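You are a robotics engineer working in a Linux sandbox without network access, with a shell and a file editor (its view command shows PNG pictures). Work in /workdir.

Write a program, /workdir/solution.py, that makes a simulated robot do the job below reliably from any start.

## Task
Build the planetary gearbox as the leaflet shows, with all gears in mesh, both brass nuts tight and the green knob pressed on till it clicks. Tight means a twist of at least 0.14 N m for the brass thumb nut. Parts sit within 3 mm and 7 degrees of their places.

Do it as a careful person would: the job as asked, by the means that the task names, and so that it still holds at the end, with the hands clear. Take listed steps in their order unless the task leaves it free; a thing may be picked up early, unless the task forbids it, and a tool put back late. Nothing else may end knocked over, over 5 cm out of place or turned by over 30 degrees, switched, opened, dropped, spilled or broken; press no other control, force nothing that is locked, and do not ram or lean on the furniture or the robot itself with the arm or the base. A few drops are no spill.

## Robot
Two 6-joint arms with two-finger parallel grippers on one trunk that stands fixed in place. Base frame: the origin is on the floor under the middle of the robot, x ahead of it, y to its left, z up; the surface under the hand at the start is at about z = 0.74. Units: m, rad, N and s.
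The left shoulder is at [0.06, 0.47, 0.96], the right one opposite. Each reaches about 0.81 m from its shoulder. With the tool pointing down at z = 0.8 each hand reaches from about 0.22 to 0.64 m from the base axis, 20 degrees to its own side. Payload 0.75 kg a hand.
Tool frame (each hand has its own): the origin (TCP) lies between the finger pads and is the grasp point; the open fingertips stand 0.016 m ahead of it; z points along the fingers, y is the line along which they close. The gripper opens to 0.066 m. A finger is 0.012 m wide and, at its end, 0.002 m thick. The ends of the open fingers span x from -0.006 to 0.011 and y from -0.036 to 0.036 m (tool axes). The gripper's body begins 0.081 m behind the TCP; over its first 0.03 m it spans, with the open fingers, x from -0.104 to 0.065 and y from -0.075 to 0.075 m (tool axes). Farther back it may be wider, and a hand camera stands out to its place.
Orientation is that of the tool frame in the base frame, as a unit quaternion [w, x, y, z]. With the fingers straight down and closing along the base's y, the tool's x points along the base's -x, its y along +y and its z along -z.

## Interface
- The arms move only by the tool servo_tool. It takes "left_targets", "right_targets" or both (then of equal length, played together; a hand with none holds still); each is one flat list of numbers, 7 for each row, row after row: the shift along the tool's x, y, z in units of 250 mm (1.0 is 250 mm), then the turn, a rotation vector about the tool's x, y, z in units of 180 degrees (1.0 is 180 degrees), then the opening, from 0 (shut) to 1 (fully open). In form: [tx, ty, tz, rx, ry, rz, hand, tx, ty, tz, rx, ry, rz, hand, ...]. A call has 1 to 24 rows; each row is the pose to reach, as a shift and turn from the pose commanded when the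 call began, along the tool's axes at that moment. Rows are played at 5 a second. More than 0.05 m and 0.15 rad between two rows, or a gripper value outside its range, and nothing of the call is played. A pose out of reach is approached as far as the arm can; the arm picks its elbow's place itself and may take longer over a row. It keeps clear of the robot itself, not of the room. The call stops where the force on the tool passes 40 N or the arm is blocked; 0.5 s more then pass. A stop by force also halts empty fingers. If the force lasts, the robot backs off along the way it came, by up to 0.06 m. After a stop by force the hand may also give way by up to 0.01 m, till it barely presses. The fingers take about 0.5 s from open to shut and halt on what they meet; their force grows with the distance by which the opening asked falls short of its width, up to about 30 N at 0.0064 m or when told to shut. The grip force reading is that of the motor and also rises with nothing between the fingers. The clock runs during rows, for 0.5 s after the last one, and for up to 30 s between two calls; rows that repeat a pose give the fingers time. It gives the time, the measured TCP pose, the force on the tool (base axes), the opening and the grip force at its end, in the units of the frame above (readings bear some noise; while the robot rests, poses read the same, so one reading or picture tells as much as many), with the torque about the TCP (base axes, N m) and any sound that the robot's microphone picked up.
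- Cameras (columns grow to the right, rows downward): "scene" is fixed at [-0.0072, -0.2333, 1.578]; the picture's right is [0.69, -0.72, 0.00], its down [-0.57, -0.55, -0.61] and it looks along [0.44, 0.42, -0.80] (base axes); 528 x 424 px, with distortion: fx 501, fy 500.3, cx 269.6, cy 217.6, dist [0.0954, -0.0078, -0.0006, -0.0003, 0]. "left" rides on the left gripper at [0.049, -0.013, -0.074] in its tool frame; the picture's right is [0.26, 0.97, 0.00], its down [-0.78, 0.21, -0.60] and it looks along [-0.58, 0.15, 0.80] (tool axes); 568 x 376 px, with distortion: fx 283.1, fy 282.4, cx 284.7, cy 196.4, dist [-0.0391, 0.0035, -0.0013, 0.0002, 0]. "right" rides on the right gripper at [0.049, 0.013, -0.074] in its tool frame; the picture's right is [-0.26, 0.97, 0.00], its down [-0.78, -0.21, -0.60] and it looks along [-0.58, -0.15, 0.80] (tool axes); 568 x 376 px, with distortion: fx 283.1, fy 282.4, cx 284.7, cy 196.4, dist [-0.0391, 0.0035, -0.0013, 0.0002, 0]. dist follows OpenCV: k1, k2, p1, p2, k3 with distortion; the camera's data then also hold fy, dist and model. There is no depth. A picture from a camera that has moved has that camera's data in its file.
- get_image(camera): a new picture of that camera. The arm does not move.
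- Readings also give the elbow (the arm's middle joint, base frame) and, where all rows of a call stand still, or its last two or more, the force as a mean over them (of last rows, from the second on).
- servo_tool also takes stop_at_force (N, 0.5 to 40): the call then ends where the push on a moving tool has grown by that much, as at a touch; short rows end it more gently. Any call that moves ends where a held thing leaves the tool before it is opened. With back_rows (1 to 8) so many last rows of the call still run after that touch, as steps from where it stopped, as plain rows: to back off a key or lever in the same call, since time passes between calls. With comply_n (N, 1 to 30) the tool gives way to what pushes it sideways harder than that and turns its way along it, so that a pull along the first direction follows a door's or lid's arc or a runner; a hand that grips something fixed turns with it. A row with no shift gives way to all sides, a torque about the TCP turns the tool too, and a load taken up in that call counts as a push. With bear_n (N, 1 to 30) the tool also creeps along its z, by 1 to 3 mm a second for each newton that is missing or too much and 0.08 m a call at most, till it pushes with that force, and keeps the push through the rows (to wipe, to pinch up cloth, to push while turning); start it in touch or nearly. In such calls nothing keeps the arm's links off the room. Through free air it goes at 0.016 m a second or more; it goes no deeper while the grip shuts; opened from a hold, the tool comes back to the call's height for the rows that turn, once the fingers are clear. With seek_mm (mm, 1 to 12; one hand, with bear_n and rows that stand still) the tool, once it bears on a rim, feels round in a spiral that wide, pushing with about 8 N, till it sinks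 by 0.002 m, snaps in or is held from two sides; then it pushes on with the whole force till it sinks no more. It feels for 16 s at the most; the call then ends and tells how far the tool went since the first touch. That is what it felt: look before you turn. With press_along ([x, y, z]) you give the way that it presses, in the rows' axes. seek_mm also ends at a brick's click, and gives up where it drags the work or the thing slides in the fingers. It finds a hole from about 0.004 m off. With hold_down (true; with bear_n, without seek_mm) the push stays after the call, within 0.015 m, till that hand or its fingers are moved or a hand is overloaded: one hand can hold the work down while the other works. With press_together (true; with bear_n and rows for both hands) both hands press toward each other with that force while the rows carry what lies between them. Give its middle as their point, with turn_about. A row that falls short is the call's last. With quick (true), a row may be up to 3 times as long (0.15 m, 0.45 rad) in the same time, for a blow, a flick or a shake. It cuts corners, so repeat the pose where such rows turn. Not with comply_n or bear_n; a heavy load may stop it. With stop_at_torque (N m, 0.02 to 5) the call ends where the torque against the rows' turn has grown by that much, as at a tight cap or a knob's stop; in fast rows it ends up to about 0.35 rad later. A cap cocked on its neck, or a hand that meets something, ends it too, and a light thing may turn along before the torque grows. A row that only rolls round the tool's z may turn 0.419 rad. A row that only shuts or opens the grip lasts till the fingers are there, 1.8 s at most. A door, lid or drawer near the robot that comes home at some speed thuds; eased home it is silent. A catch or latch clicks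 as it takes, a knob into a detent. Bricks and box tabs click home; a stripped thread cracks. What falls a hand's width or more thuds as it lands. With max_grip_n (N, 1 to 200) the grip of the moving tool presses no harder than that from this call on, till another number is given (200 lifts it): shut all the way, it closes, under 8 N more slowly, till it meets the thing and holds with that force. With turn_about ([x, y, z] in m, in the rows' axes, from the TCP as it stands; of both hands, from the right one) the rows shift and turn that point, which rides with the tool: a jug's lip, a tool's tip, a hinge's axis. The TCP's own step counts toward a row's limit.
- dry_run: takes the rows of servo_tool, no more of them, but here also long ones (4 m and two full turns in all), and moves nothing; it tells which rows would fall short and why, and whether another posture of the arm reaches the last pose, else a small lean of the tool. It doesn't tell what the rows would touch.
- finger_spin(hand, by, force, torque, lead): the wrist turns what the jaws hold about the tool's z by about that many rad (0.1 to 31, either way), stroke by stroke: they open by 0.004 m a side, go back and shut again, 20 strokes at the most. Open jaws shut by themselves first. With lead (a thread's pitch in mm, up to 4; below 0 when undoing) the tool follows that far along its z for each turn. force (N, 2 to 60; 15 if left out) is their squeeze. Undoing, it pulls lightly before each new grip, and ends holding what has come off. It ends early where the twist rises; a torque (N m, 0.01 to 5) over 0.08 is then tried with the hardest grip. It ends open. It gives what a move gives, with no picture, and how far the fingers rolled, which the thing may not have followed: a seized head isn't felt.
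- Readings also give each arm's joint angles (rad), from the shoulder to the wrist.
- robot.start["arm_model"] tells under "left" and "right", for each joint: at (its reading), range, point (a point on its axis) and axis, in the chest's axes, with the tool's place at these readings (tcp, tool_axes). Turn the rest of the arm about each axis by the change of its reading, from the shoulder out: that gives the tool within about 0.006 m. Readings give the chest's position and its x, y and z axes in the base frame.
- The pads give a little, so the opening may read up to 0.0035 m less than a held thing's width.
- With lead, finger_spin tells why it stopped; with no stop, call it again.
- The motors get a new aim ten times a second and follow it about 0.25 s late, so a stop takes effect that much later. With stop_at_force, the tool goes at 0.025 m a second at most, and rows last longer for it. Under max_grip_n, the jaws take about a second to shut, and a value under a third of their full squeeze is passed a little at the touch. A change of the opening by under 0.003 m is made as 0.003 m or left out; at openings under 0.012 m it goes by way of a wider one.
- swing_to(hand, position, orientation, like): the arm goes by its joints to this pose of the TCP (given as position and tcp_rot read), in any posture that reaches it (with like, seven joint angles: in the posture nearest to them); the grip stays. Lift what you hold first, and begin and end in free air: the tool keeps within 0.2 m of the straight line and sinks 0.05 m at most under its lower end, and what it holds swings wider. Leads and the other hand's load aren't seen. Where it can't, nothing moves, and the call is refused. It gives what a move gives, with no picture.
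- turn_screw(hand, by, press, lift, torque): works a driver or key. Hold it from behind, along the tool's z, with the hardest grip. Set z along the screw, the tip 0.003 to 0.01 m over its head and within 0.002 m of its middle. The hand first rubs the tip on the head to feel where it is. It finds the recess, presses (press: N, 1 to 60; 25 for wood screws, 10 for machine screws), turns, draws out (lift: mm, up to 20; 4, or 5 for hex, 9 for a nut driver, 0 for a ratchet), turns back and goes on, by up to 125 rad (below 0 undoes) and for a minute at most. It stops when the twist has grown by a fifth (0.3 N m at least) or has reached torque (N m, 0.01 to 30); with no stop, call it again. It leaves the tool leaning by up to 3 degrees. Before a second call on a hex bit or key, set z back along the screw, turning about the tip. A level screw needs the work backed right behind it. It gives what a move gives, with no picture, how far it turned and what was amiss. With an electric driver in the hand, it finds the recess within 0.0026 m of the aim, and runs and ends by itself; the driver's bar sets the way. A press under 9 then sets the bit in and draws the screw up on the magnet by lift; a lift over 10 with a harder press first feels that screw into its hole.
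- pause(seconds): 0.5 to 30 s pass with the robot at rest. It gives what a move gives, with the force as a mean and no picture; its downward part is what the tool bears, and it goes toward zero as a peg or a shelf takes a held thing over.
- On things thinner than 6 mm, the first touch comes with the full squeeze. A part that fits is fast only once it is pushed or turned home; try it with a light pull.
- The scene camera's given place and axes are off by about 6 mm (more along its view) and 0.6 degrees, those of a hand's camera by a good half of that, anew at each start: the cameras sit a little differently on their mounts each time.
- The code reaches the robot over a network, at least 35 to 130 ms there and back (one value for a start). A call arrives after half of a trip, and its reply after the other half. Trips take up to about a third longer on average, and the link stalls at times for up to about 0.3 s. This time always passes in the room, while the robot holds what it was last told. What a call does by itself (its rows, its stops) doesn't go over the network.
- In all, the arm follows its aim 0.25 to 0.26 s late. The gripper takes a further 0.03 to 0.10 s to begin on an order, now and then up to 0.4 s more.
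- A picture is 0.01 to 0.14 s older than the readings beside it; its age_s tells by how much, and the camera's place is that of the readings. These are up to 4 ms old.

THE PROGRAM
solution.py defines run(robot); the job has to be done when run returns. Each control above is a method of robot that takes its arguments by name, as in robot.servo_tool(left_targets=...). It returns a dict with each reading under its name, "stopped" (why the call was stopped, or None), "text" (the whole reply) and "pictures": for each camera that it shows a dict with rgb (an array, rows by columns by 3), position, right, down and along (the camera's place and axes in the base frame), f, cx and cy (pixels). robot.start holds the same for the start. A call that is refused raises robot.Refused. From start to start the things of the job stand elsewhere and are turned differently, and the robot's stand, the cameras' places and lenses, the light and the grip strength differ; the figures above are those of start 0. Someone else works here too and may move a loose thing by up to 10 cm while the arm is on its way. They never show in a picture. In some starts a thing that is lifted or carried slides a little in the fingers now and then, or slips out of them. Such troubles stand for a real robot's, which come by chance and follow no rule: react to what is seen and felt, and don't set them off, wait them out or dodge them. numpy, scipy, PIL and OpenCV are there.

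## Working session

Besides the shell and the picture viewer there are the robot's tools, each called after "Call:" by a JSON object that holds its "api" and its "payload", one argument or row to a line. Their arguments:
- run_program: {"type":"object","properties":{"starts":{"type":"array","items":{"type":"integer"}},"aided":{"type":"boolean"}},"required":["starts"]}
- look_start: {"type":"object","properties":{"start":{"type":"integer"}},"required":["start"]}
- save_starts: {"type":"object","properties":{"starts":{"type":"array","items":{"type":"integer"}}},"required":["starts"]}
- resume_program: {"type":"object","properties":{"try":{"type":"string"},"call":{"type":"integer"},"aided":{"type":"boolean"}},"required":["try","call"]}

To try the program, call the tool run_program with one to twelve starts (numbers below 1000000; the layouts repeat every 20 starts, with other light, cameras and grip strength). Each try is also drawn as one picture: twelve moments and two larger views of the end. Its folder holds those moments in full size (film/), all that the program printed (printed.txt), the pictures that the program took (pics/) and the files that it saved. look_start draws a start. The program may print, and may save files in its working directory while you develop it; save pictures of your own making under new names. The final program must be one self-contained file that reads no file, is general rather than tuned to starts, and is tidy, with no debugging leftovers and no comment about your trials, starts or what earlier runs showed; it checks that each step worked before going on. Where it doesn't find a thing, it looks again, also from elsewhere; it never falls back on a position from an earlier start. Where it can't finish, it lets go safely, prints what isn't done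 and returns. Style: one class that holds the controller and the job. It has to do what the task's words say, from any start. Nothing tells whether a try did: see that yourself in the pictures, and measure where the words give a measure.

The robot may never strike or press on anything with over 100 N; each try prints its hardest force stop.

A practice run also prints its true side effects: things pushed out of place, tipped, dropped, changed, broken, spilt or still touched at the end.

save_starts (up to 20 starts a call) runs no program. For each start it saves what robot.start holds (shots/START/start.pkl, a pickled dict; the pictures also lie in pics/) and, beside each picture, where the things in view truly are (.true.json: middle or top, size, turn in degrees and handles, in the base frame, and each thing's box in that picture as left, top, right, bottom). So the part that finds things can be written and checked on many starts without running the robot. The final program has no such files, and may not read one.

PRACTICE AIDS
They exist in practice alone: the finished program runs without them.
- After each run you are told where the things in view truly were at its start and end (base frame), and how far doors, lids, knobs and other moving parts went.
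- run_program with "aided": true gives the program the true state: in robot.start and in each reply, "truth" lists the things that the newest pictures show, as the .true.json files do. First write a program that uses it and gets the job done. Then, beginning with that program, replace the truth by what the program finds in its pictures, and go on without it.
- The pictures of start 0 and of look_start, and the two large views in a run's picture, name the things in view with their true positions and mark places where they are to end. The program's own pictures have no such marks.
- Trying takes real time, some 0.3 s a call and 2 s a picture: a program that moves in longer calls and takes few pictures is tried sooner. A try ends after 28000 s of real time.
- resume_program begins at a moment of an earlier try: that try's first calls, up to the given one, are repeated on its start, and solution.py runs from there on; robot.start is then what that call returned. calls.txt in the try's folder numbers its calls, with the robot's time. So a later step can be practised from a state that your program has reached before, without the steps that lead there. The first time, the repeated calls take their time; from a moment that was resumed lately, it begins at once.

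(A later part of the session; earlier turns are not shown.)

```bash
cd /workdir; cat src/d_see.py src/e_hand.py
```

```text
# ---------------------------------------------------------------- seeing

def make_view(picture):
    image = picture["rgb"].astype(np.float32)
    rotation = np.array([picture["right"], picture["down"], picture["along"]], float).T
    return Record(image=cv2.GaussianBlur(image, (0, 0), 0.6), gain=np.ones(3), fingers=[], bare=None,
                  size=np.array(image.shape[1::-1]), dist=np.array(picture["dist"], float),
                  focal=np.array([picture["f"], picture["fy"]]),
                  centre=np.array([picture["cx"], picture["cy"]]),
                  pose=pose(Rotation.from_matrix(rotation).as_matrix(),
                            1000 * np.array(picture["position"])))


def distort(view, flat):
    k1, k2, p1, p2 = view.dist[:4]
    x, y = flat[..., 0], flat[..., 1]
    r2 = np.minimum(x * x + y * y, 3.0)
    scale = 1 + k1 * r2 + k2 * r2 * r2
    return np.stack([x * scale + 2 * p1 * x * y + p2 * (r2 + 2 * x * x),
                     y * scale + p1 * (r2 + 2 * y * y) + 2 * p2 * x * y], -1)


def project(view, points):
    """Pixels of points in the camera's frame."""
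    return distort(view, points[..., :2] / np.maximum(points[..., 2:], 1.0)) * view.focal + view.centre


def pixels_of(view, points):
    """Pixels of points in the work frame."""
    return project(view, carry(inv(view.pose), points))


def rays(view, pixels):
    """Directions in the work frame through these pixels."""
    seen = (np.asarray(pixels, float) - view.centre) / view.focal
    flat = seen.copy()
    for _ in range(4):
        flat += seen - distort(view, flat)
    return unit(np.concatenate([flat, np.ones_like(flat[..., :1])], -1)) @ view.pose[:3, :3].T


def inside(view, pixels, margin=3):
    return ((pixels > margin) & (pixels < view.size - 1 - margin)).all(-1)


def sample(image, pixels):
    pixels = pixels.astype(np.float32)
    return cv2.remap(image, pixels[..., 0], pixels[..., 1], cv2.INTER_LINEAR,
                     borderMode=cv2.BORDER_REPLICATE)


def finger_depth(view, directions):
    """How far these rays go before they meet a finger."""
    local = directions @ view.pose[:3, :3]
    depth = np.full(len(local), np.inf)
    for planes in view.fingers:
        rate = local @ planes[:, :3].T + 1e-12
        reach = -planes[:, 3] / rate
        enter = np.where(rate < 0, reach, 0).max(1)
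        depth = np.where(enter < np.where(rate > 0, reach, depth[:, None]).min(1),
                         np.minimum(enter, depth), depth)
    return depth


def cast(view, directions, scene):
    """What these rays meet: its distance, its place in the scene list, its paint and its light."""
    eye = view.pose[:3, 3]
    depth = np.where(directions[:, 2] < -0.01, (TABLE - eye[2]) / np.minimum(directions[:, 2], -0.01), 5e3)
    owner = np.full(len(depth), -1)
    paint, light = np.zeros(len(depth), int), np.ones(len(depth))
    for index, body in enumerate(scene):
        shape = body.shape
        o, d = carry(inv(body.pose), eye), directions @ body.pose[:3, :3] + 1e-9
        a, b = (shape.lo - 0.1 - o) / d, (shape.hi + 0.1 - o) / d
        near, far = np.maximum(np.minimum(a, b).max(1), 0), np.minimum(np.maximum(a, b).min(1), depth)
        k = np.flatnonzero(far > near)
        if not len(k):
            continue
        count = min(int((far - near)[k].max() / 0.6) + 3, 110)
        t = (near[k, None] + (far - near)[k, None] * np.linspace(0, 1, count)).astype(np.float32)
        o, d = o.astype(np.float32), d[k].astype(np.float32)
        cell = shape.cell_of(o[0] + d[:, :1] * t, o[1] + d[:, 1:2] * t)
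        z = o[2] + d[:, 2:] * t
        low, top = shape.low.take(cell), shape.top.take(cell)
        full = (z >= low) & (z <= top)
        row = np.flatnonzero(full.any(1))
        first = full[row].argmax(1)
        before = z[row, np.maximum(first - 1, 0)]
        rise = body.pose[2, 2]
        wall = 0.9 * np.sqrt(max(0.0, 1 - rise * rise))
        facing = np.where(before > top[row, first], rise, np.where(before < low[row, first], -rise, wall))
        k = k[row]
        depth[k], owner[k] = t[row, first], index
        paint[k], light[k] = shape.paints.take(cell[row, first]), 0.58 + 0.42 * facing
    finger = finger_depth(view, directions)
    hidden = finger < depth
    depth[hidden], owner[hidden], paint[hidden] = finger[hidden], -2, 1
    return depth, owner, paint, light


def hue(colours):
    return colours / (colours.sum(-1, keepdims=True) + 45) - colours.mean(-1, keepdims=True) / (
        colours.sum(-1, keepdims=True) + 45)


def expected_edges(view, body, scene, most=500):
    """The edges of a body that the view should show, with the colours on their two sides."""
    local = inv(view.pose) @ body.pose
    rows = outline_points(body.shape, inv(local)[:3, 3])
    points = carry(local, rows[:, :3])
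    uv = project(view, points)
    keep = (points[:, 2] > 15) & inside(view, uv, 4)
    rows, points, uv = rows[keep], points[keep], uv[keep]
    along = unit(project(view, points + 0.1 * rows[:, 3:6] @ local[:3, :3].T) - uv)
    normal = along[:, ::-1] * [1, -1]
    grid = 2.5
    while True:
        key = (uv // grid) @ [1, 1000] + 1e6 * rows[:, 7]
        k = np.unique(key, return_index=True)[1]
        if len(k) <= 1.8 * most:
            break
        grid *= 1.4
    rows, points, uv, normal = rows[k], points[k], uv[k], normal[k]
    distance = np.linalg.norm(points, axis=1)
    aside = normal * np.maximum(1.2, 0.7 + 0.9 * rows[:, 6] * view.focal[0] / distance)[:, None]
    directions = rays(view, np.r_[uv - aside, uv + aside])
    depth, owner, paint, light = (a.reshape(2, -1) for a in cast(view, directions, scene))
    slack = 1.2 + rows[:, 6] + 5 * distance / view.focal[0]
    own = owner == next(i for i, other in enumerate(scene) if other is body)
    seen = ((depth > distance - 1.5 * slack).all(0) & (owner != -2).all(0)
            & (own & (depth < distance + 2 * slack)).any(0))
    colours = COLOURS[paint] * light[..., None] * view.gain
    mirror = MIRRORS[paint].any(0)
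    seen &= mirror & (paint[0] != paint[1]) | (np.abs(colours[1] - colours[0]).max(1) > 6)
    return Record(view=view, body=body, points=rows[seen, :3], uv=uv[seen], normal=normal[seen],
                  colours=colours[:, seen], mirror=mirror[seen], own=own[:, seen],
                  lettered=((paint == list(PAINTS).index("label")) & ~own).any(0)[seen],
                  sheen=(MIRRORS[paint] * np.where(light < 0.8, 0.12, 0.04))[:, seen])


def edge_filter(edges):
    """For each edge, the colour weights that give 1 for the expected step across it."""
    change = edges.colours[1] - edges.colours[0]
    mean = unit(edges.colours.sum(0))
    weights = change - 0.85 * mean * (change * mean).sum(1, keepdims=True)
    return weights / ((weights * change).sum(1, keepdims=True) + 12)


def find_edges(edges, reach):
    """Looks across each expected edge and notes the likeliest steps of colour."""
    steps = np.arange(-reach - 2, reach + 2.01, 0.5)
    line = sample(edges.view.image, edges.uv[:, None] + edges.normal[:, None] * steps[:, None])
    change = line[:, 4:] - line[:, :-4]
    answer = np.einsum("nsc,nc->ns", change, edge_filter(edges))
    plain = edges.mirror & (np.abs(hue(edges.colours / edges.view.gain)).max((0, 2)) < 0.06)
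    answer[plain] = np.linalg.norm(change[plain], axis=2) / 60
    left, mid, right = answer[:, 1:-3], answer[:, 2:-2], answer[:, 3:-1]
    strong = np.linalg.norm(change[:, 2:-2], axis=2)
    weight = np.where((mid >= left) & (mid > right) & (mid > 0),
                      mid * mid / (mid * mid + 0.04) * strong ** 2 / (strong ** 2 + 25), 0)
    for side, colours in enumerate((line[:, :-8], line[:, 8:])):
        wanted = hue(edges.colours[side] / edges.view.gain)[:, None]
        allowed = 0.035 + 0.5 * np.linalg.norm(wanted, axis=2) + edges.sheen[side, :, None]
        off = np.linalg.norm(hue(colours / edges.view.gain) - wanted, axis=2) / allowed
        floor = np.where(edges.own[side], 0.02, 0.3)[:, None]
        weight *= floor + (1 - floor) / (1 + off ** 4)
    weight[edges.lettered] *= 0.25  # the letters on the board's label have edges everywhere
    best = np.argsort(-weight, 1)[:, :4]
    place = steps[4:-4] + 0.25 * (right - left) / np.maximum(2 * mid - left - right, 1e-6)
    edges.weight = np.take_along_axis(weight, best, 1)
    edges.found = np.clip(np.take_along_axis(place, best, 1), -reach - 1, reach + 1)
    return edges


def pixel_slopes(view, points, normal):
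    """How far the pixels of points in the camera's frame go along the normals, for small steps."""
    slope = normal * view.focal / points[:, 2:]
    slope = np.c_[slope, -(slope * points[:, :2]).sum(1) / points[:, 2]]
    return np.c_[slope, np.cross(points, slope)]


def edge_misfit(edges, sigma):
    """How far each edge lies from what was found, the trust in that, and how poses change it."""
    view = edges.view
    local = inv(view.pose) @ edges.body.pose
    points = carry(local, edges.points)
    off = edges.found - ((project(view, points) - edges.uv) * edges.normal).sum(1, keepdims=True)
    share = edges.weight * np.exp(-0.5 * (off / sigma) ** 2)
    total = share.sum(1)
    trust = total / (total + 0.15) * edges.weight.max(1)
    slopes = pixel_slopes(view, points, edges.normal)
    own = slopes[:, :3] @ local[:3, :3]
    return (share * off).sum(1) / (total + 1e-9), trust, -slopes, np.c_[own, np.cross(edges.points, own)]


def agreement(edges):
    """The share of the expected edges that the picture shows within a pixel."""
    if not len(edges.uv):
        return 0.0
    points = carry(inv(edges.view.pose) @ edges.body.pose, edges.points)
    off = edges.found - ((project(edges.view, points) - edges.uv) * edges.normal).sum(1, keepdims=True)
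    return float((edges.weight * np.exp(-0.5 * off ** 2)).max(1).sum() / (len(off) + 3))


def fit(views, bodies, scene, free, spread, reaches=(7, 3), most=500):
    """Moves the free cameras and bodies, within their spread, onto the edges in the pictures.

    Returns the pull on them (their steps are spread @ pull), its information, and the edges.
    """
    start = [thing.pose for thing in free]
    slot = {id(thing): 6 * i for i, thing in enumerate(free)}
    size = 6 * len(free)
    moved, pull, info, sets = np.zeros(size), np.zeros(size), np.zeros((size, size)), []
    for reach in reaches:
        sets = [expected_edges(view, body, scene, most) for view in views for body in bodies]
        sets = [find_edges(edges, reach) for edges in sets if len(edges.uv) >= 6]
        for sigma in np.geomspace(0.6 * reach, max(0.7, 0.2 * reach), 5):
            info, pull = np.zeros((size, size)), np.zeros(size)
            for edges in sets:
                off, trust, by_camera, by_body = edge_misfit(edges, sigma)
                slopes = np.zeros((len(off), size))
                for thing, columns in ((edges.view, by_camera), (edges.body, by_body)):
                    if id(thing) in slot:
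                        slopes[:, slot[id(thing)]:slot[id(thing)] + 6] = columns
                trust = trust / (0.5 * sigma) ** 2 / (1 + trust.sum() / 40)
                info += slopes.T @ (slopes * trust[:, None])
                pull += slopes.T @ (trust * off)
            pull = np.linalg.solve(np.eye(size) + info @ spread, pull + info @ moved)
            moved = spread @ pull
            for i, thing in enumerate(free):
                thing.pose = start[i] @ step(moved[6 * i:6 * i + 6])
    return pull, info, sets


def sighting_doubt(view, body):
    """The spread of the errors in a body's pose that one picture cannot be rid of, most of all in range."""
    way = body.shape.middle - carry(inv(body.pose), view.pose[:3, 3])
    radius = np.linalg.norm(body.shape.hi - body.shape.lo) / 3
    pixel = np.linalg.norm(way) / view.focal[0]
    errors = np.c_[adjoint(shift(*-body.shape.middle)) * pixel * np.repeat([0.3, 1 / radius], 3),
                   np.r_[way * pixel / radius, 0, 0, 0]]
    return errors @ errors.T


def edge_answers(sets, softness, moved):
    """How well a picture's slopes follow the expected edges, for each way of moving these.

    moved(points, pixels) gives the moved edges' pixels, one row for each edge.
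    """
    view = sets[0].view
    points = np.vstack([carry(e.body.pose, e.points) for e in sets])
    uv, normal = (np.vstack([getattr(e, name) for e in sets]) for name in ("uv", "normal"))
    weights = np.vstack([edge_filter(e) for e in sets])
    soft = cv2.GaussianBlur(view.image, (0, 0), softness)
    slopes = [cv2.Sobel(soft, -1, *d) / 2.5 for d in ((1, 0), (0, 1))]
    chosen, total = np.linspace(0, len(uv) - 1, min(len(uv), 260)).astype(int), 0
    for k in np.array_split(chosen, 8):
        where = moved(points[k], uv[k])
        answer = sum(np.einsum("nsc,nc->ns", sample(slopes[a], where), weights[k] * normal[k, a, None])
                     for a in (0, 1))
        total = total + (np.clip(answer, -0.2, 0.5) * inside(view, where)).sum(0)
    return total / len(chosen)


def best_slide(sets, reach, stride):
    """The slide of the picture, in pixels, that lays the most expected edges on real ones."""
    line = np.arange(-reach, reach + 0.01, stride)
    slides = np.stack(np.meshgrid(line, line), -1).reshape(-1, 2)
    return slides[edge_answers(sets, 0.7 * stride, lambda _, uv: uv[:, None] + slides).argmax()]


def sweep(sets, offsets, softness):
    """How well the bodies' edges lie on real ones when the bodies are shifted by these offsets."""
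    return edge_answers(sets, softness, lambda points, _: pixels_of(sets[0].view, points[:, None] + offsets))


# ---------------------------------------------------------------- the hand

# The hand frame has the tool's axes and its origin midway between the fingertips.
WIDE = 66.0
PADS = shift(z=1.5)  # the fingers touch things this much beyond where they are seen to end
FINGER = (
    [(x, y, 0) for x in (-4.8, 4.8) for y in (-0.2, 2.2)]
    + [(-38, 9.3, -88), (-38, 38, -88), (17, 6.2, -57), (16.3, 28, -57)],
    [(x, y, z) for x, z in ((19, -56), (24, -61), (25, -68), (23, -73), (16, -77), (14, -95),
                            (-20, -95), (0, -56)) for y in (-0.108 * z, 26)],
)
PALM = [(x, y, z) for x in (-104, 68) for y in (-75, 75) for z in (-97, -130)]
CAMERA = [(x, y, z) for x, z in ((32, -76), (70, -104)) for y in (-36, 36)] + [(32, 0, -104)]


def finger_planes(mount, opening):
    """The fingers as convex bodies in the frame of a camera with this pose in the hand."""
    return [ConvexHull(carry(inv(PADS @ mount), (np.array(piece) + [0, opening / 2, 0]) * [1, side, 1])).equations
            for piece in FINGER for side in SIDES]


def finger_lines(opening, camera_y):
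    """Points on the fingers' straight edges that a hand camera sees against the work.

    Each row holds the place, the edge's direction and a place inside the finger.
    """
    front, back = (4.75, -0.3, 0), (-4.75, -0.3, 0)
    rows = []
    for side in SIDES:
        lines = [((4.75, 2.1, 0), (17, 29.5, -61), 0.06, 0.55, 16)]
        if opening / 2 > side * camera_y + 6:
            lines += [(front, back, 0.2, 0.8, 5), (back, (-27.7, 6.2, -61), 0.05, 0.9, 16)]
        elif opening / 2 < side * camera_y - 2:
            lines += [(front, (17, 6.2, -61), 0.06, 0.4, 16)]
        for a, b, first, last, count in lines:
            a, b, core = ((np.array(p) + [0, opening / 2, 0]) * [1, side, 1] for p in (a, b, (3, 4, -26)))
            rows += [np.r_[a + t * (b - a), unit(b - a), core] for t in np.linspace(first, last, count)]
    return np.array(rows)


def fit_mount(views, mount):
    """The camera's pose in the hand, from where the fingers' edges lie in its pictures."""
    moved = np.zeros(6)
    prior = np.diag(np.array([4, 4, 5, 0.006, 0.006, 0.006]) ** -2)
    for reach in (36, 26, 18, 12, 6, 6, 3, 3, 3):
        info, pull = prior.copy(), -prior @ moved
        back = inv(PADS @ mount @ step(moved))
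        for view in views:
            rows = finger_lines(view.opening, mount[1, 3])
            points = carry(back, rows[:, :3])
            uv = project(view, points)
            normal = unit(project(view, carry(back, rows[:, :3] + 0.1 * rows[:, 3:6])) - uv)[:, ::-1] * [1, -1]
            normal *= np.sign(((uv - project(view, carry(back, rows[:, 6:]))) * normal).sum(1))[:, None]
            steps = np.arange(-reach - 1, reach + 1.01, 0.25)
            line = sample(view.image, uv[:, None] + normal[:, None] * steps[:, None]).mean(2)
            dark = 0.5 * np.median(view.image) + 12
            rise = (line[:, 8:] - line[:, :-8]) * (line[:, :-8] < dark)
            off = steps[4:-4][rise.argmax(1)]
            trust = (rise.max(1) > 0.35 * dark) * inside(view, uv) / (1 + (off / (0.35 * reach)) ** 2)
            slopes = -pixel_slopes(view, points, normal)
            info += slopes.T @ (slopes * trust[:, None])
            pull += slopes.T @ (trust * off)
        moved += np.linalg.solve(info, pull)
    return mount @ step(moved)


def thinned(points, spacing):
    return points[np.unique(np.round(points / spacing) @ [1, 1e3, 1e6], return_index=True)[1]]


def skin(corners, spacing):
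    """Points all over a convex body."""
    corners = np.array(corners, float)
    t = np.linspace(0, 1, 90)
    u, v = (a.ravel() for a in np.meshgrid(t, t))
    weights = np.c_[u, v, 1 - u - v][u + v <= 1]
    faces = [weights @ corners[face] for face in ConvexHull(corners).simplices]
    return thinned(np.vstack([corners] + faces), spacing)


TIP_SKIN = skin(FINGER[0], 2.6)
TIP_SKIN = TIP_SKIN[TIP_SKIN[:, 2] > -30]
FINGER_SKIN = np.vstack([skin(piece, 11) for piece in FINGER])
FINGER_SKIN = FINGER_SKIN[FINGER_SKIN[:, 2] <= -30]
PALM_SKIN = np.vstack([skin(PALM, 16), skin(CAMERA, 16)])
PALM_SKIN = np.r_[PALM_SKIN[(PALM_SKIN[:, 2] > -105) | (np.abs(PALM_SKIN[:, 0] + 18) > 80)],
                  [(x, y, z) for x in (-60, 60) for y in (-50, 50) for z in (-170, -215, -260)]]


def hand_skin(opening):
    """Points on the fingertips, and points on the rest of the hand."""
    tips, fingers = (np.vstack([(points + [0, opening / 2, 0]) * [1, side, 1] for side in SIDES])
                     for points in (TIP_SKIN, FINGER_SKIN))
    return tips, np.vstack([fingers, PALM_SKIN])
```

```bash
cd /workdir; cat src/e_kin.py src/e_land.py src/e_search.py src/e_take.py
```

```text
# ---------------------------------------------------------------- the arm

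UPPER, FOREARM, WRIST = np.array([59.55, 0.0, 300.0]), 300.0, 200.0
TIP = shift(2.3, 0, 16.7)
DOWN = turn(y=np.pi)
JOINT_LOW = np.array([-2.6, -1.2, 0.47, -2.2, 0.35, -2.9])
JOINT_HIGH = np.array([2.6, 1.19, 2.55, 2.2, 2.05, 2.9])
JOINT_EASE = np.array([0.2, 0.2, 0.42, 0.3, 0.4, 0.12])
TRUNK = (165, -100)  # from the shoulder: the hand must stay ahead of this x or above this z
FINE_JOINTS = np.array([False, True, False, True, True, True])


def about(axis, angles):
    """A stack of poses that turn about one axis."""
    angles = np.asarray(angles, float)
    t = np.tile(np.eye(4), angles.shape + (1, 1))
    i, j = (axis + 1) % 3, (axis + 2) % 3
    t[..., i, i] = t[..., j, j] = np.cos(angles)
    t[..., j, i], t[..., i, j] = np.sin(angles), -np.sin(angles)
    return t


def forward(q):
    """The tool's pose from the shoulder, for joint angles in the right arm's sense."""
    q = np.moveaxis(np.asarray(q, float), -1, 0)
    return (about(2, q[0]) @ about(1, q[1]) @ shift(*UPPER) @ about(1, q[2]) @ shift(z=FOREARM)
            @ about(2, q[3]) @ about(1, q[4]) @ about(2, q[5]) @ shift(z=WRIST))


def backward(tool):
    """The joint angles for tool poses; beyond its reach the arm comes out stretched."""
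    x, y, z = np.moveaxis(tool[..., :3, 3] - WRIST * tool[..., :3, 2], -1, 0)
    upper, kink = np.linalg.norm(UPPER), np.arctan2(UPPER[0], UPPER[2])
    d = np.clip(np.sqrt(x * x + y * y + z * z), 60, upper + FOREARM - 0.8)
    waist = np.arctan2(y, x)
    shoulder = (np.arctan2(np.hypot(x, y), z) - kink
                - np.arccos((upper ** 2 + d * d - FOREARM ** 2) / (2 * upper * d)))
    elbow = np.arccos((d * d - upper ** 2 - FOREARM ** 2) / (2 * upper * FOREARM)) + kink
    m = about(1, -shoulder - elbow) @ about(2, -waist) @ tool
    return np.stack([waist, shoulder, elbow, np.arctan2(m[..., 1, 2], m[..., 0, 2]),
                     np.arccos(np.clip(m[..., 2, 2], -1, 1)),
                     np.arctan2(m[..., 2, 1], -m[..., 2, 0])], -1)


def jacobian(q):
    """The step of the hand, in its own axes, for each radian of each joint."""
    d = inv(forward(q) @ TIP) @ forward(q + 1e-5 * np.eye(6)) @ TIP
    return np.array([d[:, 0, 3], d[:, 1, 3], d[:, 2, 3], d[:, 2, 1], d[:, 0, 2], d[:, 1, 0]]) / 1e-5


def strain(q):
    """A cost for postures that stretch the arm, crowd the trunk or near the joints' ends; infinite beyond these."""
    room = np.minimum(q - JOINT_LOW, JOINT_HIGH - q)
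    palm = forward(q) @ [0, 0, -95, 1]
    leeway = np.hypot(np.maximum(palm[..., 0] - TRUNK[0], 0), np.maximum(palm[..., 2] - TRUNK[1], 0))
    cost = ((np.clip(1 - room / JOINT_EASE, 0, 1) ** 2).sum(-1) + 3 * np.clip((0.82 - q[..., 2]) / 0.3, 0, 9) ** 2
            + 3 * np.clip(2 - leeway / 30, 0, 2) ** 2)
    return np.where(room.min(-1) < 0, np.inf, cost)


def straight(a, b, stride=12.0, twist=0.1):
    """Poses along the straight way from a to b, without a."""
    d = gap(a, b)
    count = int(max(np.linalg.norm(d[:3]) / stride, np.linalg.norm(d[3:]) / twist)) + 1
    return np.array([a @ step(d * k / count) for k in range(1, count + 1)])


def slack(q):
    """How far each joint's aim leads the joint when it moves down (row 0) or up (row 1) in angle."""
    forearm = 3.6 * np.sin(q[1] + q[2])
    load = forearm + 6.6 * np.sin(q[1] + 0.2)
    return 1e-3 * np.array([[-2, -12 - 4.7 * load, -2 - 3 * forearm, -1, -2, -1],
                            [2, 8 - 1.8 * load, 5 - forearm, 1, 0, 1]])


def adjoint(t):
    """Takes a small step in the frame of a parent to the frame that has the pose t in it."""
    r = t[:3, :3].T
    return np.block([[r, r @ np.cross(np.eye(3), -t[:3, 3])], [np.zeros((3, 3)), r]])




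# ---------------------------------------------------------------- the terrain

GROUND_X, GROUND_Y = np.arange(-340, 341), np.arange(-700, 701)
LEAFLET = 148


def ground_cell(points):
    column = np.clip((points[..., 0] - GROUND_X[0] + 0.5).astype(np.int32), 0, len(GROUND_X) - 1)
    row = np.clip((points[..., 1] - GROUND_Y[0] + 0.5).astype(np.int32), 0, len(GROUND_Y) - 1)
    return row * len(GROUND_X) + column


def bare_ground(board):
    """The heights of the table and the board."""
    return np.maximum(board.top.take(board.cell_of(*np.meshgrid(GROUND_X, GROUND_Y))), TABLE).astype(np.float32)


def widened(height, radius):
    return cv2.dilate(height, cv2.getStructuringElement(cv2.MORPH_ELLIPSE, (2 * radius + 1,) * 2))


def narrowed(height, radius):
    return -widened(-height, radius)


def fenced(height, radius):
    """A terrain with a margin round everything, and with the leaflet that leans behind the board."""
    return widened(np.maximum(height, np.clip(1.75 * (GROUND_X - LEAFLET), TABLE, 265).astype(np.float32)), radius)


def clearance(poses, points, height):
    """For each pose, how far the lowest of these points stays above the terrain."""
    if poses.ndim == 3 and len(poses) > 300:
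        return np.concatenate([clearance(poses[k:k + 300], points, height) for k in range(0, len(poses), 300)])
    poses = poses.astype(np.float32)
    placed = points.astype(np.float32) @ poses[..., :3, :3].swapaxes(-1, -2) + poses[..., None, :3, 3]
    return (placed[..., 2] - height.take(ground_cell(placed))).min(-1)

# ---------------------------------------------------------------- searching

NEAR_EDGE = -212
PLAN = np.stack(np.meshgrid(np.arange(NEAR_EDGE, LEAFLET, 1.5), np.arange(-500, 501, 1.5)), -1)
# For each kind: the paint that gives it away, and the rings (height, inner and outer radius) it fills.
CUES = {"cover": ("odd", [(9, 47, 54)]), "ring": ("odd", [(12, 46, 54)]), "carrier": ("teal", [(12, 0, 24)]),
        "sun": ("yellow", [(16, 0, 17)]), "planet": ("orange", [(12, 0, 16)]), "knob": ("green", [(12, 0, 15)]),
        "nut": ("brass", [(10, 0, 10)]), "bearing": ("odd", [(8, 5, 12)]), "axle": ("gleam", [(24, 0, 4.5), (7, 0, 6)])}
# The turn about its own axis after which a kind looks the same; 0 for a round one.
PERIODS = {"bearing": 0, "carrier": 120 * DEG, "axle": 0, "planet": 30 * DEG, "ring": np.pi, "sun": 30 * DEG,
           "cover": np.pi, "nut": 0, "knob": 0}
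PLAUSIBLE = 0.33  # a middling score for a part that is there
TWO_FACED = ("bearing", "axle", "planet", "ring")


def grown(mask, radius):
    return widened(mask.astype(np.uint8), radius) > 0


def read_floor(view, board):
    """Notes, at half size, where a picture shows the bare floor's place and how odd it looks there."""
    colours = view.image[::2, ::2] / view.gain
    uv = 2 * np.stack(np.meshgrid(*map(np.arange, colours.shape[1::-1])), -1)
    directions = rays(view, uv.reshape(-1, 2))
    depth, owner, paint, light = (a.reshape(uv.shape[:2]) for a in cast(view, directions, [board]))
    x = view.pose[0, 3] + depth * directions[:, 0].reshape(depth.shape)
    ratio, bare = np.log(colours + 8), np.zeros(depth.shape, bool)
    for name in ("table", "wood"):
        region = ~grown((paint != list(PAINTS).index(name)) | (light < 0.9) | (x < NEAR_EDGE) | (x > LEAFLET), 1)
        if region.sum() > 200:
            ratio[region] -= np.median(ratio[region], 0)
            bare |= region
    view.hues, view.open = hue(colours), ~grown(owner == -2, 2) & (x < LEAFLET + 8)
    view.brackets = grown(paint == list(PAINTS).index("orange"), 2)
    view.bare = bare & view.open & ~grown(np.linalg.norm(view.hues, axis=2) > 0.14, 3)
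    ratio[~view.bare] = 0
    ratio -= (cv2.medianBlur(np.clip(128 + 200 * ratio, 0, 255).astype(np.uint8), 41) - 128.0) / 200
    tint = np.linalg.norm(ratio - ratio.mean(2, keepdims=True), axis=2)
    bright = ratio.mean(2)
    view.odd = {"odd": np.clip((np.abs(bright) + 2 * tint - 0.07) / 0.22, 0, 1),
                "gleam": np.clip((np.maximum(bright, -0.15 * bright) + 2 * tint - 0.07) / 0.22, 0, 1)}


def likeness(view, paint, others):
    """How much each pixel looks like an unknown part of this paint, and which pixels can tell."""
    taken = np.zeros(view.bare.shape, bool)
    for body in others:
        if paint in view.odd or np.linalg.norm(hue(COLOURS[body.shape.paints.max()]) - hue(np.array(PAINTS[paint]))) < 0.1:
            points = carry(inv(view.pose) @ body.pose, body.shape.cloud)
            uv = project(view, points)
            u, v = (uv[inside(view, uv, 1) & (points[:, 2] > 15)] / 2 + 0.5).astype(int).T
            taken[v, u] = True
    free = ~grown(taken, 2)
    if paint in view.odd:
        return view.odd[paint] * free, view.bare
    wanted = hue(np.array(PAINTS[paint], float))
    along = view.hues @ unit(wanted)
    across = np.linalg.norm(view.hues - along[..., None] * unit(wanted), axis=2)
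    like = np.clip(along / np.linalg.norm(wanted) / 0.3 - 1.3, 0, 1) * np.clip(4 - 10 * across / np.maximum(along, 0.01), 0, 1)
    return like * free * ~view.brackets, view.open


def clues(kind, views, others, ground):
    """The likeliest places for a part of this kind: (strength, x, y, number of the cue)."""
    paint, rings = CUES[kind]
    likes = [np.dstack([like * valid, valid]).astype(np.float32)
             for like, valid in (likeness(view, paint, others) for view in views)]
    floor = np.minimum(widened(ground, 0 if kind == "axle" else 6).take(ground_cell(PLAN)), 0)
    found = []
    for number, (height, inner, outer) in enumerate(rings):
        points, total = np.dstack([PLAN, floor + height]), 0
        for view, like in zip(views, likes):
            local = carry(inv(view.pose), points).astype(np.float32)
            uv = project(view, local)
            weight = inside(view, uv) * (local[..., 2] > 15) * np.minimum(250 / np.linalg.norm(local, axis=2), 1.3) ** 4
            total = total + sample(like, uv / 2) * weight[..., None]
        line = 1.5 * np.arange(-int(outer / 1.5) - 7, int(outer / 1.5) + 8)
        r = np.hypot(*np.meshgrid(line, line))
        means = []
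        for mask in ((r >= inner) & (r <= outer), (r > outer + 3) & (r < outer + 9)):
            sums = cv2.filter2D(total, -1, mask / mask.sum())
            means.append(sums[..., 0] / (sums[..., 1] + 0.15))
        cue = (means[0] - (0.2 if paint in PAINTS else 0.7) * means[1]).astype(np.float32)
        peaks = (cue >= widened(cue, int(min(outer, 20) / 1.5) + 3)) & (cue > 0.08)
        found += [(cue[i, j], *PLAN[i, j], number) for i, j in zip(*np.nonzero(peaks))]
    return sorted(found, reverse=True)


def attitudes(kind, cue):
    """The turns in which a part may lie, in two groups, the usual ones first."""
    period = PERIODS[kind]
    spins = np.arange(0, period - 0.01, (7.5 if kind == "ring" else 15) * DEG) if period else [0]

    def tipped(tilts, count, spins):
        return [turn(z=a) @ turn(y=t * DEG) @ turn(z=s - a) for t in tilts for s in spins
                for a in np.arange(count if t % 180 else 1) * 2 * np.pi / count]

    if kind == "axle":
        return ([np.eye(4)], []) if cue == 0 else ([turn(z=a) @ turn(y=-90 * DEG) for a in np.arange(0, 180, 22.5) * DEG], [])
    if kind in ("ring", "cover"):
        return tipped([0], 1, spins), tipped([180] * (kind == "cover"), 1, spins) + tipped([18], 4, spins[::2])
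    if kind == "carrier":
        return tipped([0], 1, spins), tipped([25], 6, spins[::2]) + tipped([180], 1, spins)
    odd = {"sun": [30, 65, 90, 117], "nut": [28, 55, 90, 140], "knob": [28, 55, 90, 150]}.get(kind, [28, 55, 90])
    return tipped([0] if kind in TWO_FACED + ("sun",) else [0, 180], 1, spins), tipped(odd, 8, spins[:1])


def hold_on(shape, where, height):
    """How far a shape at this pose floats above the terrain."""
    return float(clearance(where, shape.cloud, height))


def judge(sets):
    """How well the pictures bear a fit out: the share of its edges that they show, less for few edges."""
    counts = np.array([len(e.uv) for e in sets])
    return float(np.dot([agreement(e) for e in sets], counts) / (counts.sum() + 15))


def shape_at(shapes, kind, where):
    return shapes["streak" if kind == "axle" and abs(where[2, 2]) < 0.4 else kind]


def least_score(kind, where):
    """The score from which a close look takes a part to be there; plain grey shapes are the easiest to imagine."""
    return {"bearing": 0.4, "axle": 0.23 if abs(where[2, 2]) < 0.4 else 0.35}.get(kind, 0.24)


def trial(kind, shapes, where, views, scene, sigma, reaches):
    """Fits a part to the pictures, beginning at a pose; returns its score and pose."""
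    body = Record(kind=kind, shape=shape_at(shapes, kind, where), pose=where)
    sets = fit(views, [body], scene + [body], [body], np.diag(sigma) ** 2, reaches, 110)[2]
    return judge(sets), body.pose


def find_ears(kind, shapes, where, views, scene):
    """Turns a ring or a cover by whole teeth or spokes till its ears lie where the pictures show them."""
    def shown(where):
        body, total = Record(shape=shapes[kind], pose=where), 0.0
        for view in views:
            edges = expected_edges(view, body, scene + [body], 400)
            if len(edges.uv) >= 6:
                edges = find_edges(edges, 3)
                near = (edges.weight * np.exp(-0.3 * edges.found ** 2)).max(1)
                total += (near - 0.15)[np.abs(edges.points[:, 1]) > 55].sum()
        return total

    return max(where @ about(2, np.arange(0, 180, 10 if kind == "ring" else 90) * DEG), key=shown)


def centred(shape, where, views, scene):
    """Shifts a broad part to where the pictures show the most of its edges."""
    body, line = Record(shape=shape, pose=where), np.arange(-12, 12.1, 1.5)
    offsets = np.stack(np.meshgrid(line, line, [0]), -1).reshape(-1, 3)
    sets = [expected_edges(view, body, scene + [body], 200) for view in views]
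    answers = [sweep([edges], offsets, 1.3) * len(edges.uv) for edges in sets if len(edges.uv) >= 16]
    return shift(*offsets[np.sum(answers, 0).argmax()]) @ where if answers else where


def best_pose(kind, shapes, clue, views, scene, height):
    """Tries a part's attitudes at a clue; returns the best fit's score and pose."""
    _, x, y, cue = clue
    shape, over, under, sunk = shapes[kind], widened(height, 2), narrowed(height, 2), narrowed(height, 5)
    spot = np.array([x, y, height.take(ground_cell(np.array([x, y]))) + 8])
    probes = spot + np.c_[disc(min(shape.hi[0], 45)), np.zeros(len(disc(min(shape.hi[0], 45))))]
    shown = [(inside(v, pixels_of(v, probes)) & np.isinf(finger_depth(v, unit(probes - v.pose[:3, 3])))).mean()
             * min(1.0, 230 / np.linalg.norm(spot - v.pose[:3, 3])) ** 1.5 for v in views]
    views = [views[k] for k in np.argsort(shown)[::-1][:4] if shown[k] > 0.15]
    scene = [body for body in scene if body.kind == "board" or np.linalg.norm(body.pose[:2, 3] - spot[:2]) < 140]
    trials = []

    def attempt(where, views, reaches, turning):
        sigma = [4, 4, 3, turning, turning, 0.25 if PERIODS[kind] else 0]
        if kind == "axle":
            sigma = [4, 4, 0.5, 0.02, 0.02, 0] if cue == 0 else [0.5, 4, 4, 0.3, 0.02, 0]
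        score, where = trial(kind, shapes, where, views, scene, sigma, reaches)
        afloat = max(0.0, hold_on(shape, where, over) - 1.5, -hold_on(shape, where, under) - 1.5)
        return score / (1 + (afloat / 5) ** 2) * (1 + 0.04 * where[2, 2]), where

    if kind in ("ring", "cover"):
        x, y = centred(shape, shift(x, y, -hold_on(shape, shift(x, y), sunk)), views, scene)[:2, 3]
    for group in attitudes(kind, cue):
        for attitude in group:
            where = shift(x, y) @ attitude @ shift(z=-shape.middle[2] * (0.75 if kind == "sun" else 1))
            high, low = (-hold_on(shape, where, floor) for floor in (height, sunk))
            trials += [attempt(lifted(where, z), views[:2], (8, 4), 0.03 if abs(where[2, 2]) > 0.99 else 0.25)
                       for z in [high] + [low] * (high - low > 7)]
        trials.sort(key=lambda found: -found[0])
        best = max((attempt(where, views, (4, 2.5), 0.1) for _, where in trials[:3]), key=lambda found: found[0])
        if kind in ("ring", "cover"):
            best = attempt(find_ears(kind, shapes, best[1], views, scene), views, (4, 2.5), 0.1)
        if best[0] > 0.6:
            break
    return best




# ---------------------------------------------------------------- grips

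# Where each kind can be gripped: the hand's turns about the part's axis (degrees), the point
# between the fingers, the width there, and where the tips may be from that point (aside, beyond, cost).
DEEP = ((0, 2.5, 0), (0, 0, 0.4))
SITES = {
    "bearing": [([0], (0, 0, 6.5), 26, ((0, 1.5, 0), (0, 0.6, 0.4), (3, 2, 0.3), (-3, 2, 0.3)))],
    "carrier": [([0], (18, 0, 12), 16, DEEP)],
    "axle": [([0], (0, 0, 17), 10, DEEP), ([0], (0, 0, 14), 10, ((0, 0, 0.6),))],
    "planet": [([0], (0, 0, 8), 34.4, DEEP)],
    "ring": [(range(25, 160, 10), (0, 48.7, 7), 10.8, DEEP)],
    "sun": [([0, 10, 20], (0, 0, 30), 12, DEEP), ([0], (0, 0, 15), 34.4, ((0, 2, 1.2),))],
    "cover": [(range(0, 180, 15), (0, 0, 11), 26.2, ((0, 3.5, 0), (0, 1.5, 0.3), (0, 0.5, 0.8))),
              (range(25, 160, 10), (0, 50.5, 5), 7, ((0, 1, 1.5),))],
    "nut": [([0], (0, 0, 8.5), 20.5, DEEP), ([0], (0, 0, 7), 20.5, ((0, 0, 0.6),))],
    "knob": [([0], (0, 0, 7.5), 31.2, DEEP)],
}
# The tilts, besides upright, in which a kind can be laid down for a new grip.
LYING = {"axle": [90], "nut": [90], "knob": [90], "sun": [29]}
STEEPEST = np.cos(63 * DEG)


def make_grips(kind, shape):
    """The ways to hold a part: hand poses in the part's frame, with their widths and costs."""
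    hands, widths, costs = [], [], []
    leans = np.arange(-180, 180, 5) * DEG
    for angles, point, width, depths in SITES[kind]:
        rolls = about(2, [0, np.pi] if any(point[:2]) else [0])
        turns = (about(2, np.array(angles) * DEG)[:, None, None] @ shift(*point) @ rolls[:, None] @ DOWN
                 @ about(1, leans)).reshape(-1, 4, 4)
        tips, rest = hand_skin(width + 2.5)
        points = np.vstack([tips + (1.5, 0, 0), tips - (1.5, 0, 0), rest])
        for aside, depth, cost in depths:
            poses = np.array([hand for hand in turns @ shift(aside, 0, depth) if not filled(shape, carry(hand, points)).any()])
            hands.append(poses)
            widths += [width] * len(poses)
            costs += [cost] * len(poses)
    return Record(hands=np.vstack(hands), widths=np.array(widths), costs=np.array(costs, float))


def likenesses(kind, shape, where=np.eye(4)):
    """The moves, in its own frame, after which a part at this pose looks the same."""
    level = 0 if PERIODS[kind] else np.arctan2(where[2, 1], where[2, 0])
    spins = about(2, level + np.arange(0, 2 * np.pi - 0.01, PERIODS[kind] or 10 * DEG))
    if kind in TWO_FACED:
        return np.r_[spins, spins @ shift(z=shape.hi[2]) @ turn(y=np.pi)]
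    return spins


def resting_turns(kind):
    """The turns in which a part stays put on a level top."""
    upright = about(2, np.arange(0, PERIODS[kind] or 0.1, 15 * DEG))
    return np.array([*upright, *(turn(z=a * DEG) @ turn(y=t * DEG) for t in LYING.get(kind, []) for a in range(0, 360, 30))])


def leaning(hands, free):
    """How much farther than this angle the hands lean from straight down."""
    return np.maximum(np.arccos(np.clip(-hands[:, 2, 2], -1, 1)) - free, 0)


def backing(hand):
    """The way up that keeps a thing between the open fingers."""
    return unit(UP - hand[:3, 1] * hand[2, 1])


def backed(hand, distance):
    return shift(*distance * backing(hand)) @ hand


def snags(shape, where, hand, width):
    """Tells if the fingers would meet an overhang of a part on their way down to this pose on it."""
    tips = hand_skin(width + 5)[0]
    way = np.arange(4, 26, 3)[:, None, None] * backing(hand)
    return filled(shape, carry(inv(where), carry(hand, np.r_[tips + (2, 0, 0), tips - (2, 0, 0)]) + way)).any()


PICK_PLAY, PLACE_PLAY, REGRIP = 9.0, 3.0, 2.5
# The turn by which the seat of a kind repeats, where its turn matters.
TOOTH = 30 * DEG
KEYED = {"planet": TOOTH, "ring": np.pi, "sun": TOOTH, "cover": np.pi}
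MESH_PLAY = 5.5 * DEG  # the chamfers of the ring turn a planet into mesh from this far off
# For each kind, heights above its place: where it first meets what guides it there, where it may be
# let go, and up to where it counts as seated (a nut or the knob stands proud till it is made fast);
# then how far aside and how tilted it may seem at that height, where it can only be in its place.
FITS = {kind: Record(entry=entry, drop=drop, seated=seated, aside=aside, slant=slant * DEG)
        for kind, entry, drop, seated, aside, slant in (
            ("bearing", 5, 3, 4, 3, 6.5), ("carrier", 7, 1.5, 3.5, 4, 6.5), ("axle", 8, 1.5, 6, 7, 30),
            ("planet", 16, 2, 4, 5, 10), ("ring", 30, 2, 2.2, 4, 6.5), ("sun", 14, 1, 4, 4, 8),
            ("cover", 23, 3, 2.5, 4, 6.5), ("nut", 7.8, 6.3, 9.5, 3.5, 14), ("knob", 11, 4, 8.2, 3.5, 12))}
# Turning a nut: the fingers' opening, the step of a stroke and the thread's pitch.
NUT_GAP, NOTCH, PITCH = 30.0, 6 * DEG, 1.0
SPARE = 1.2
THREAD = 6.1 + SPARE  # the advance that a nut is given: its way down the stud and some to spare
SNUG, TIGHT = 0.09, 0.15  # N m
```

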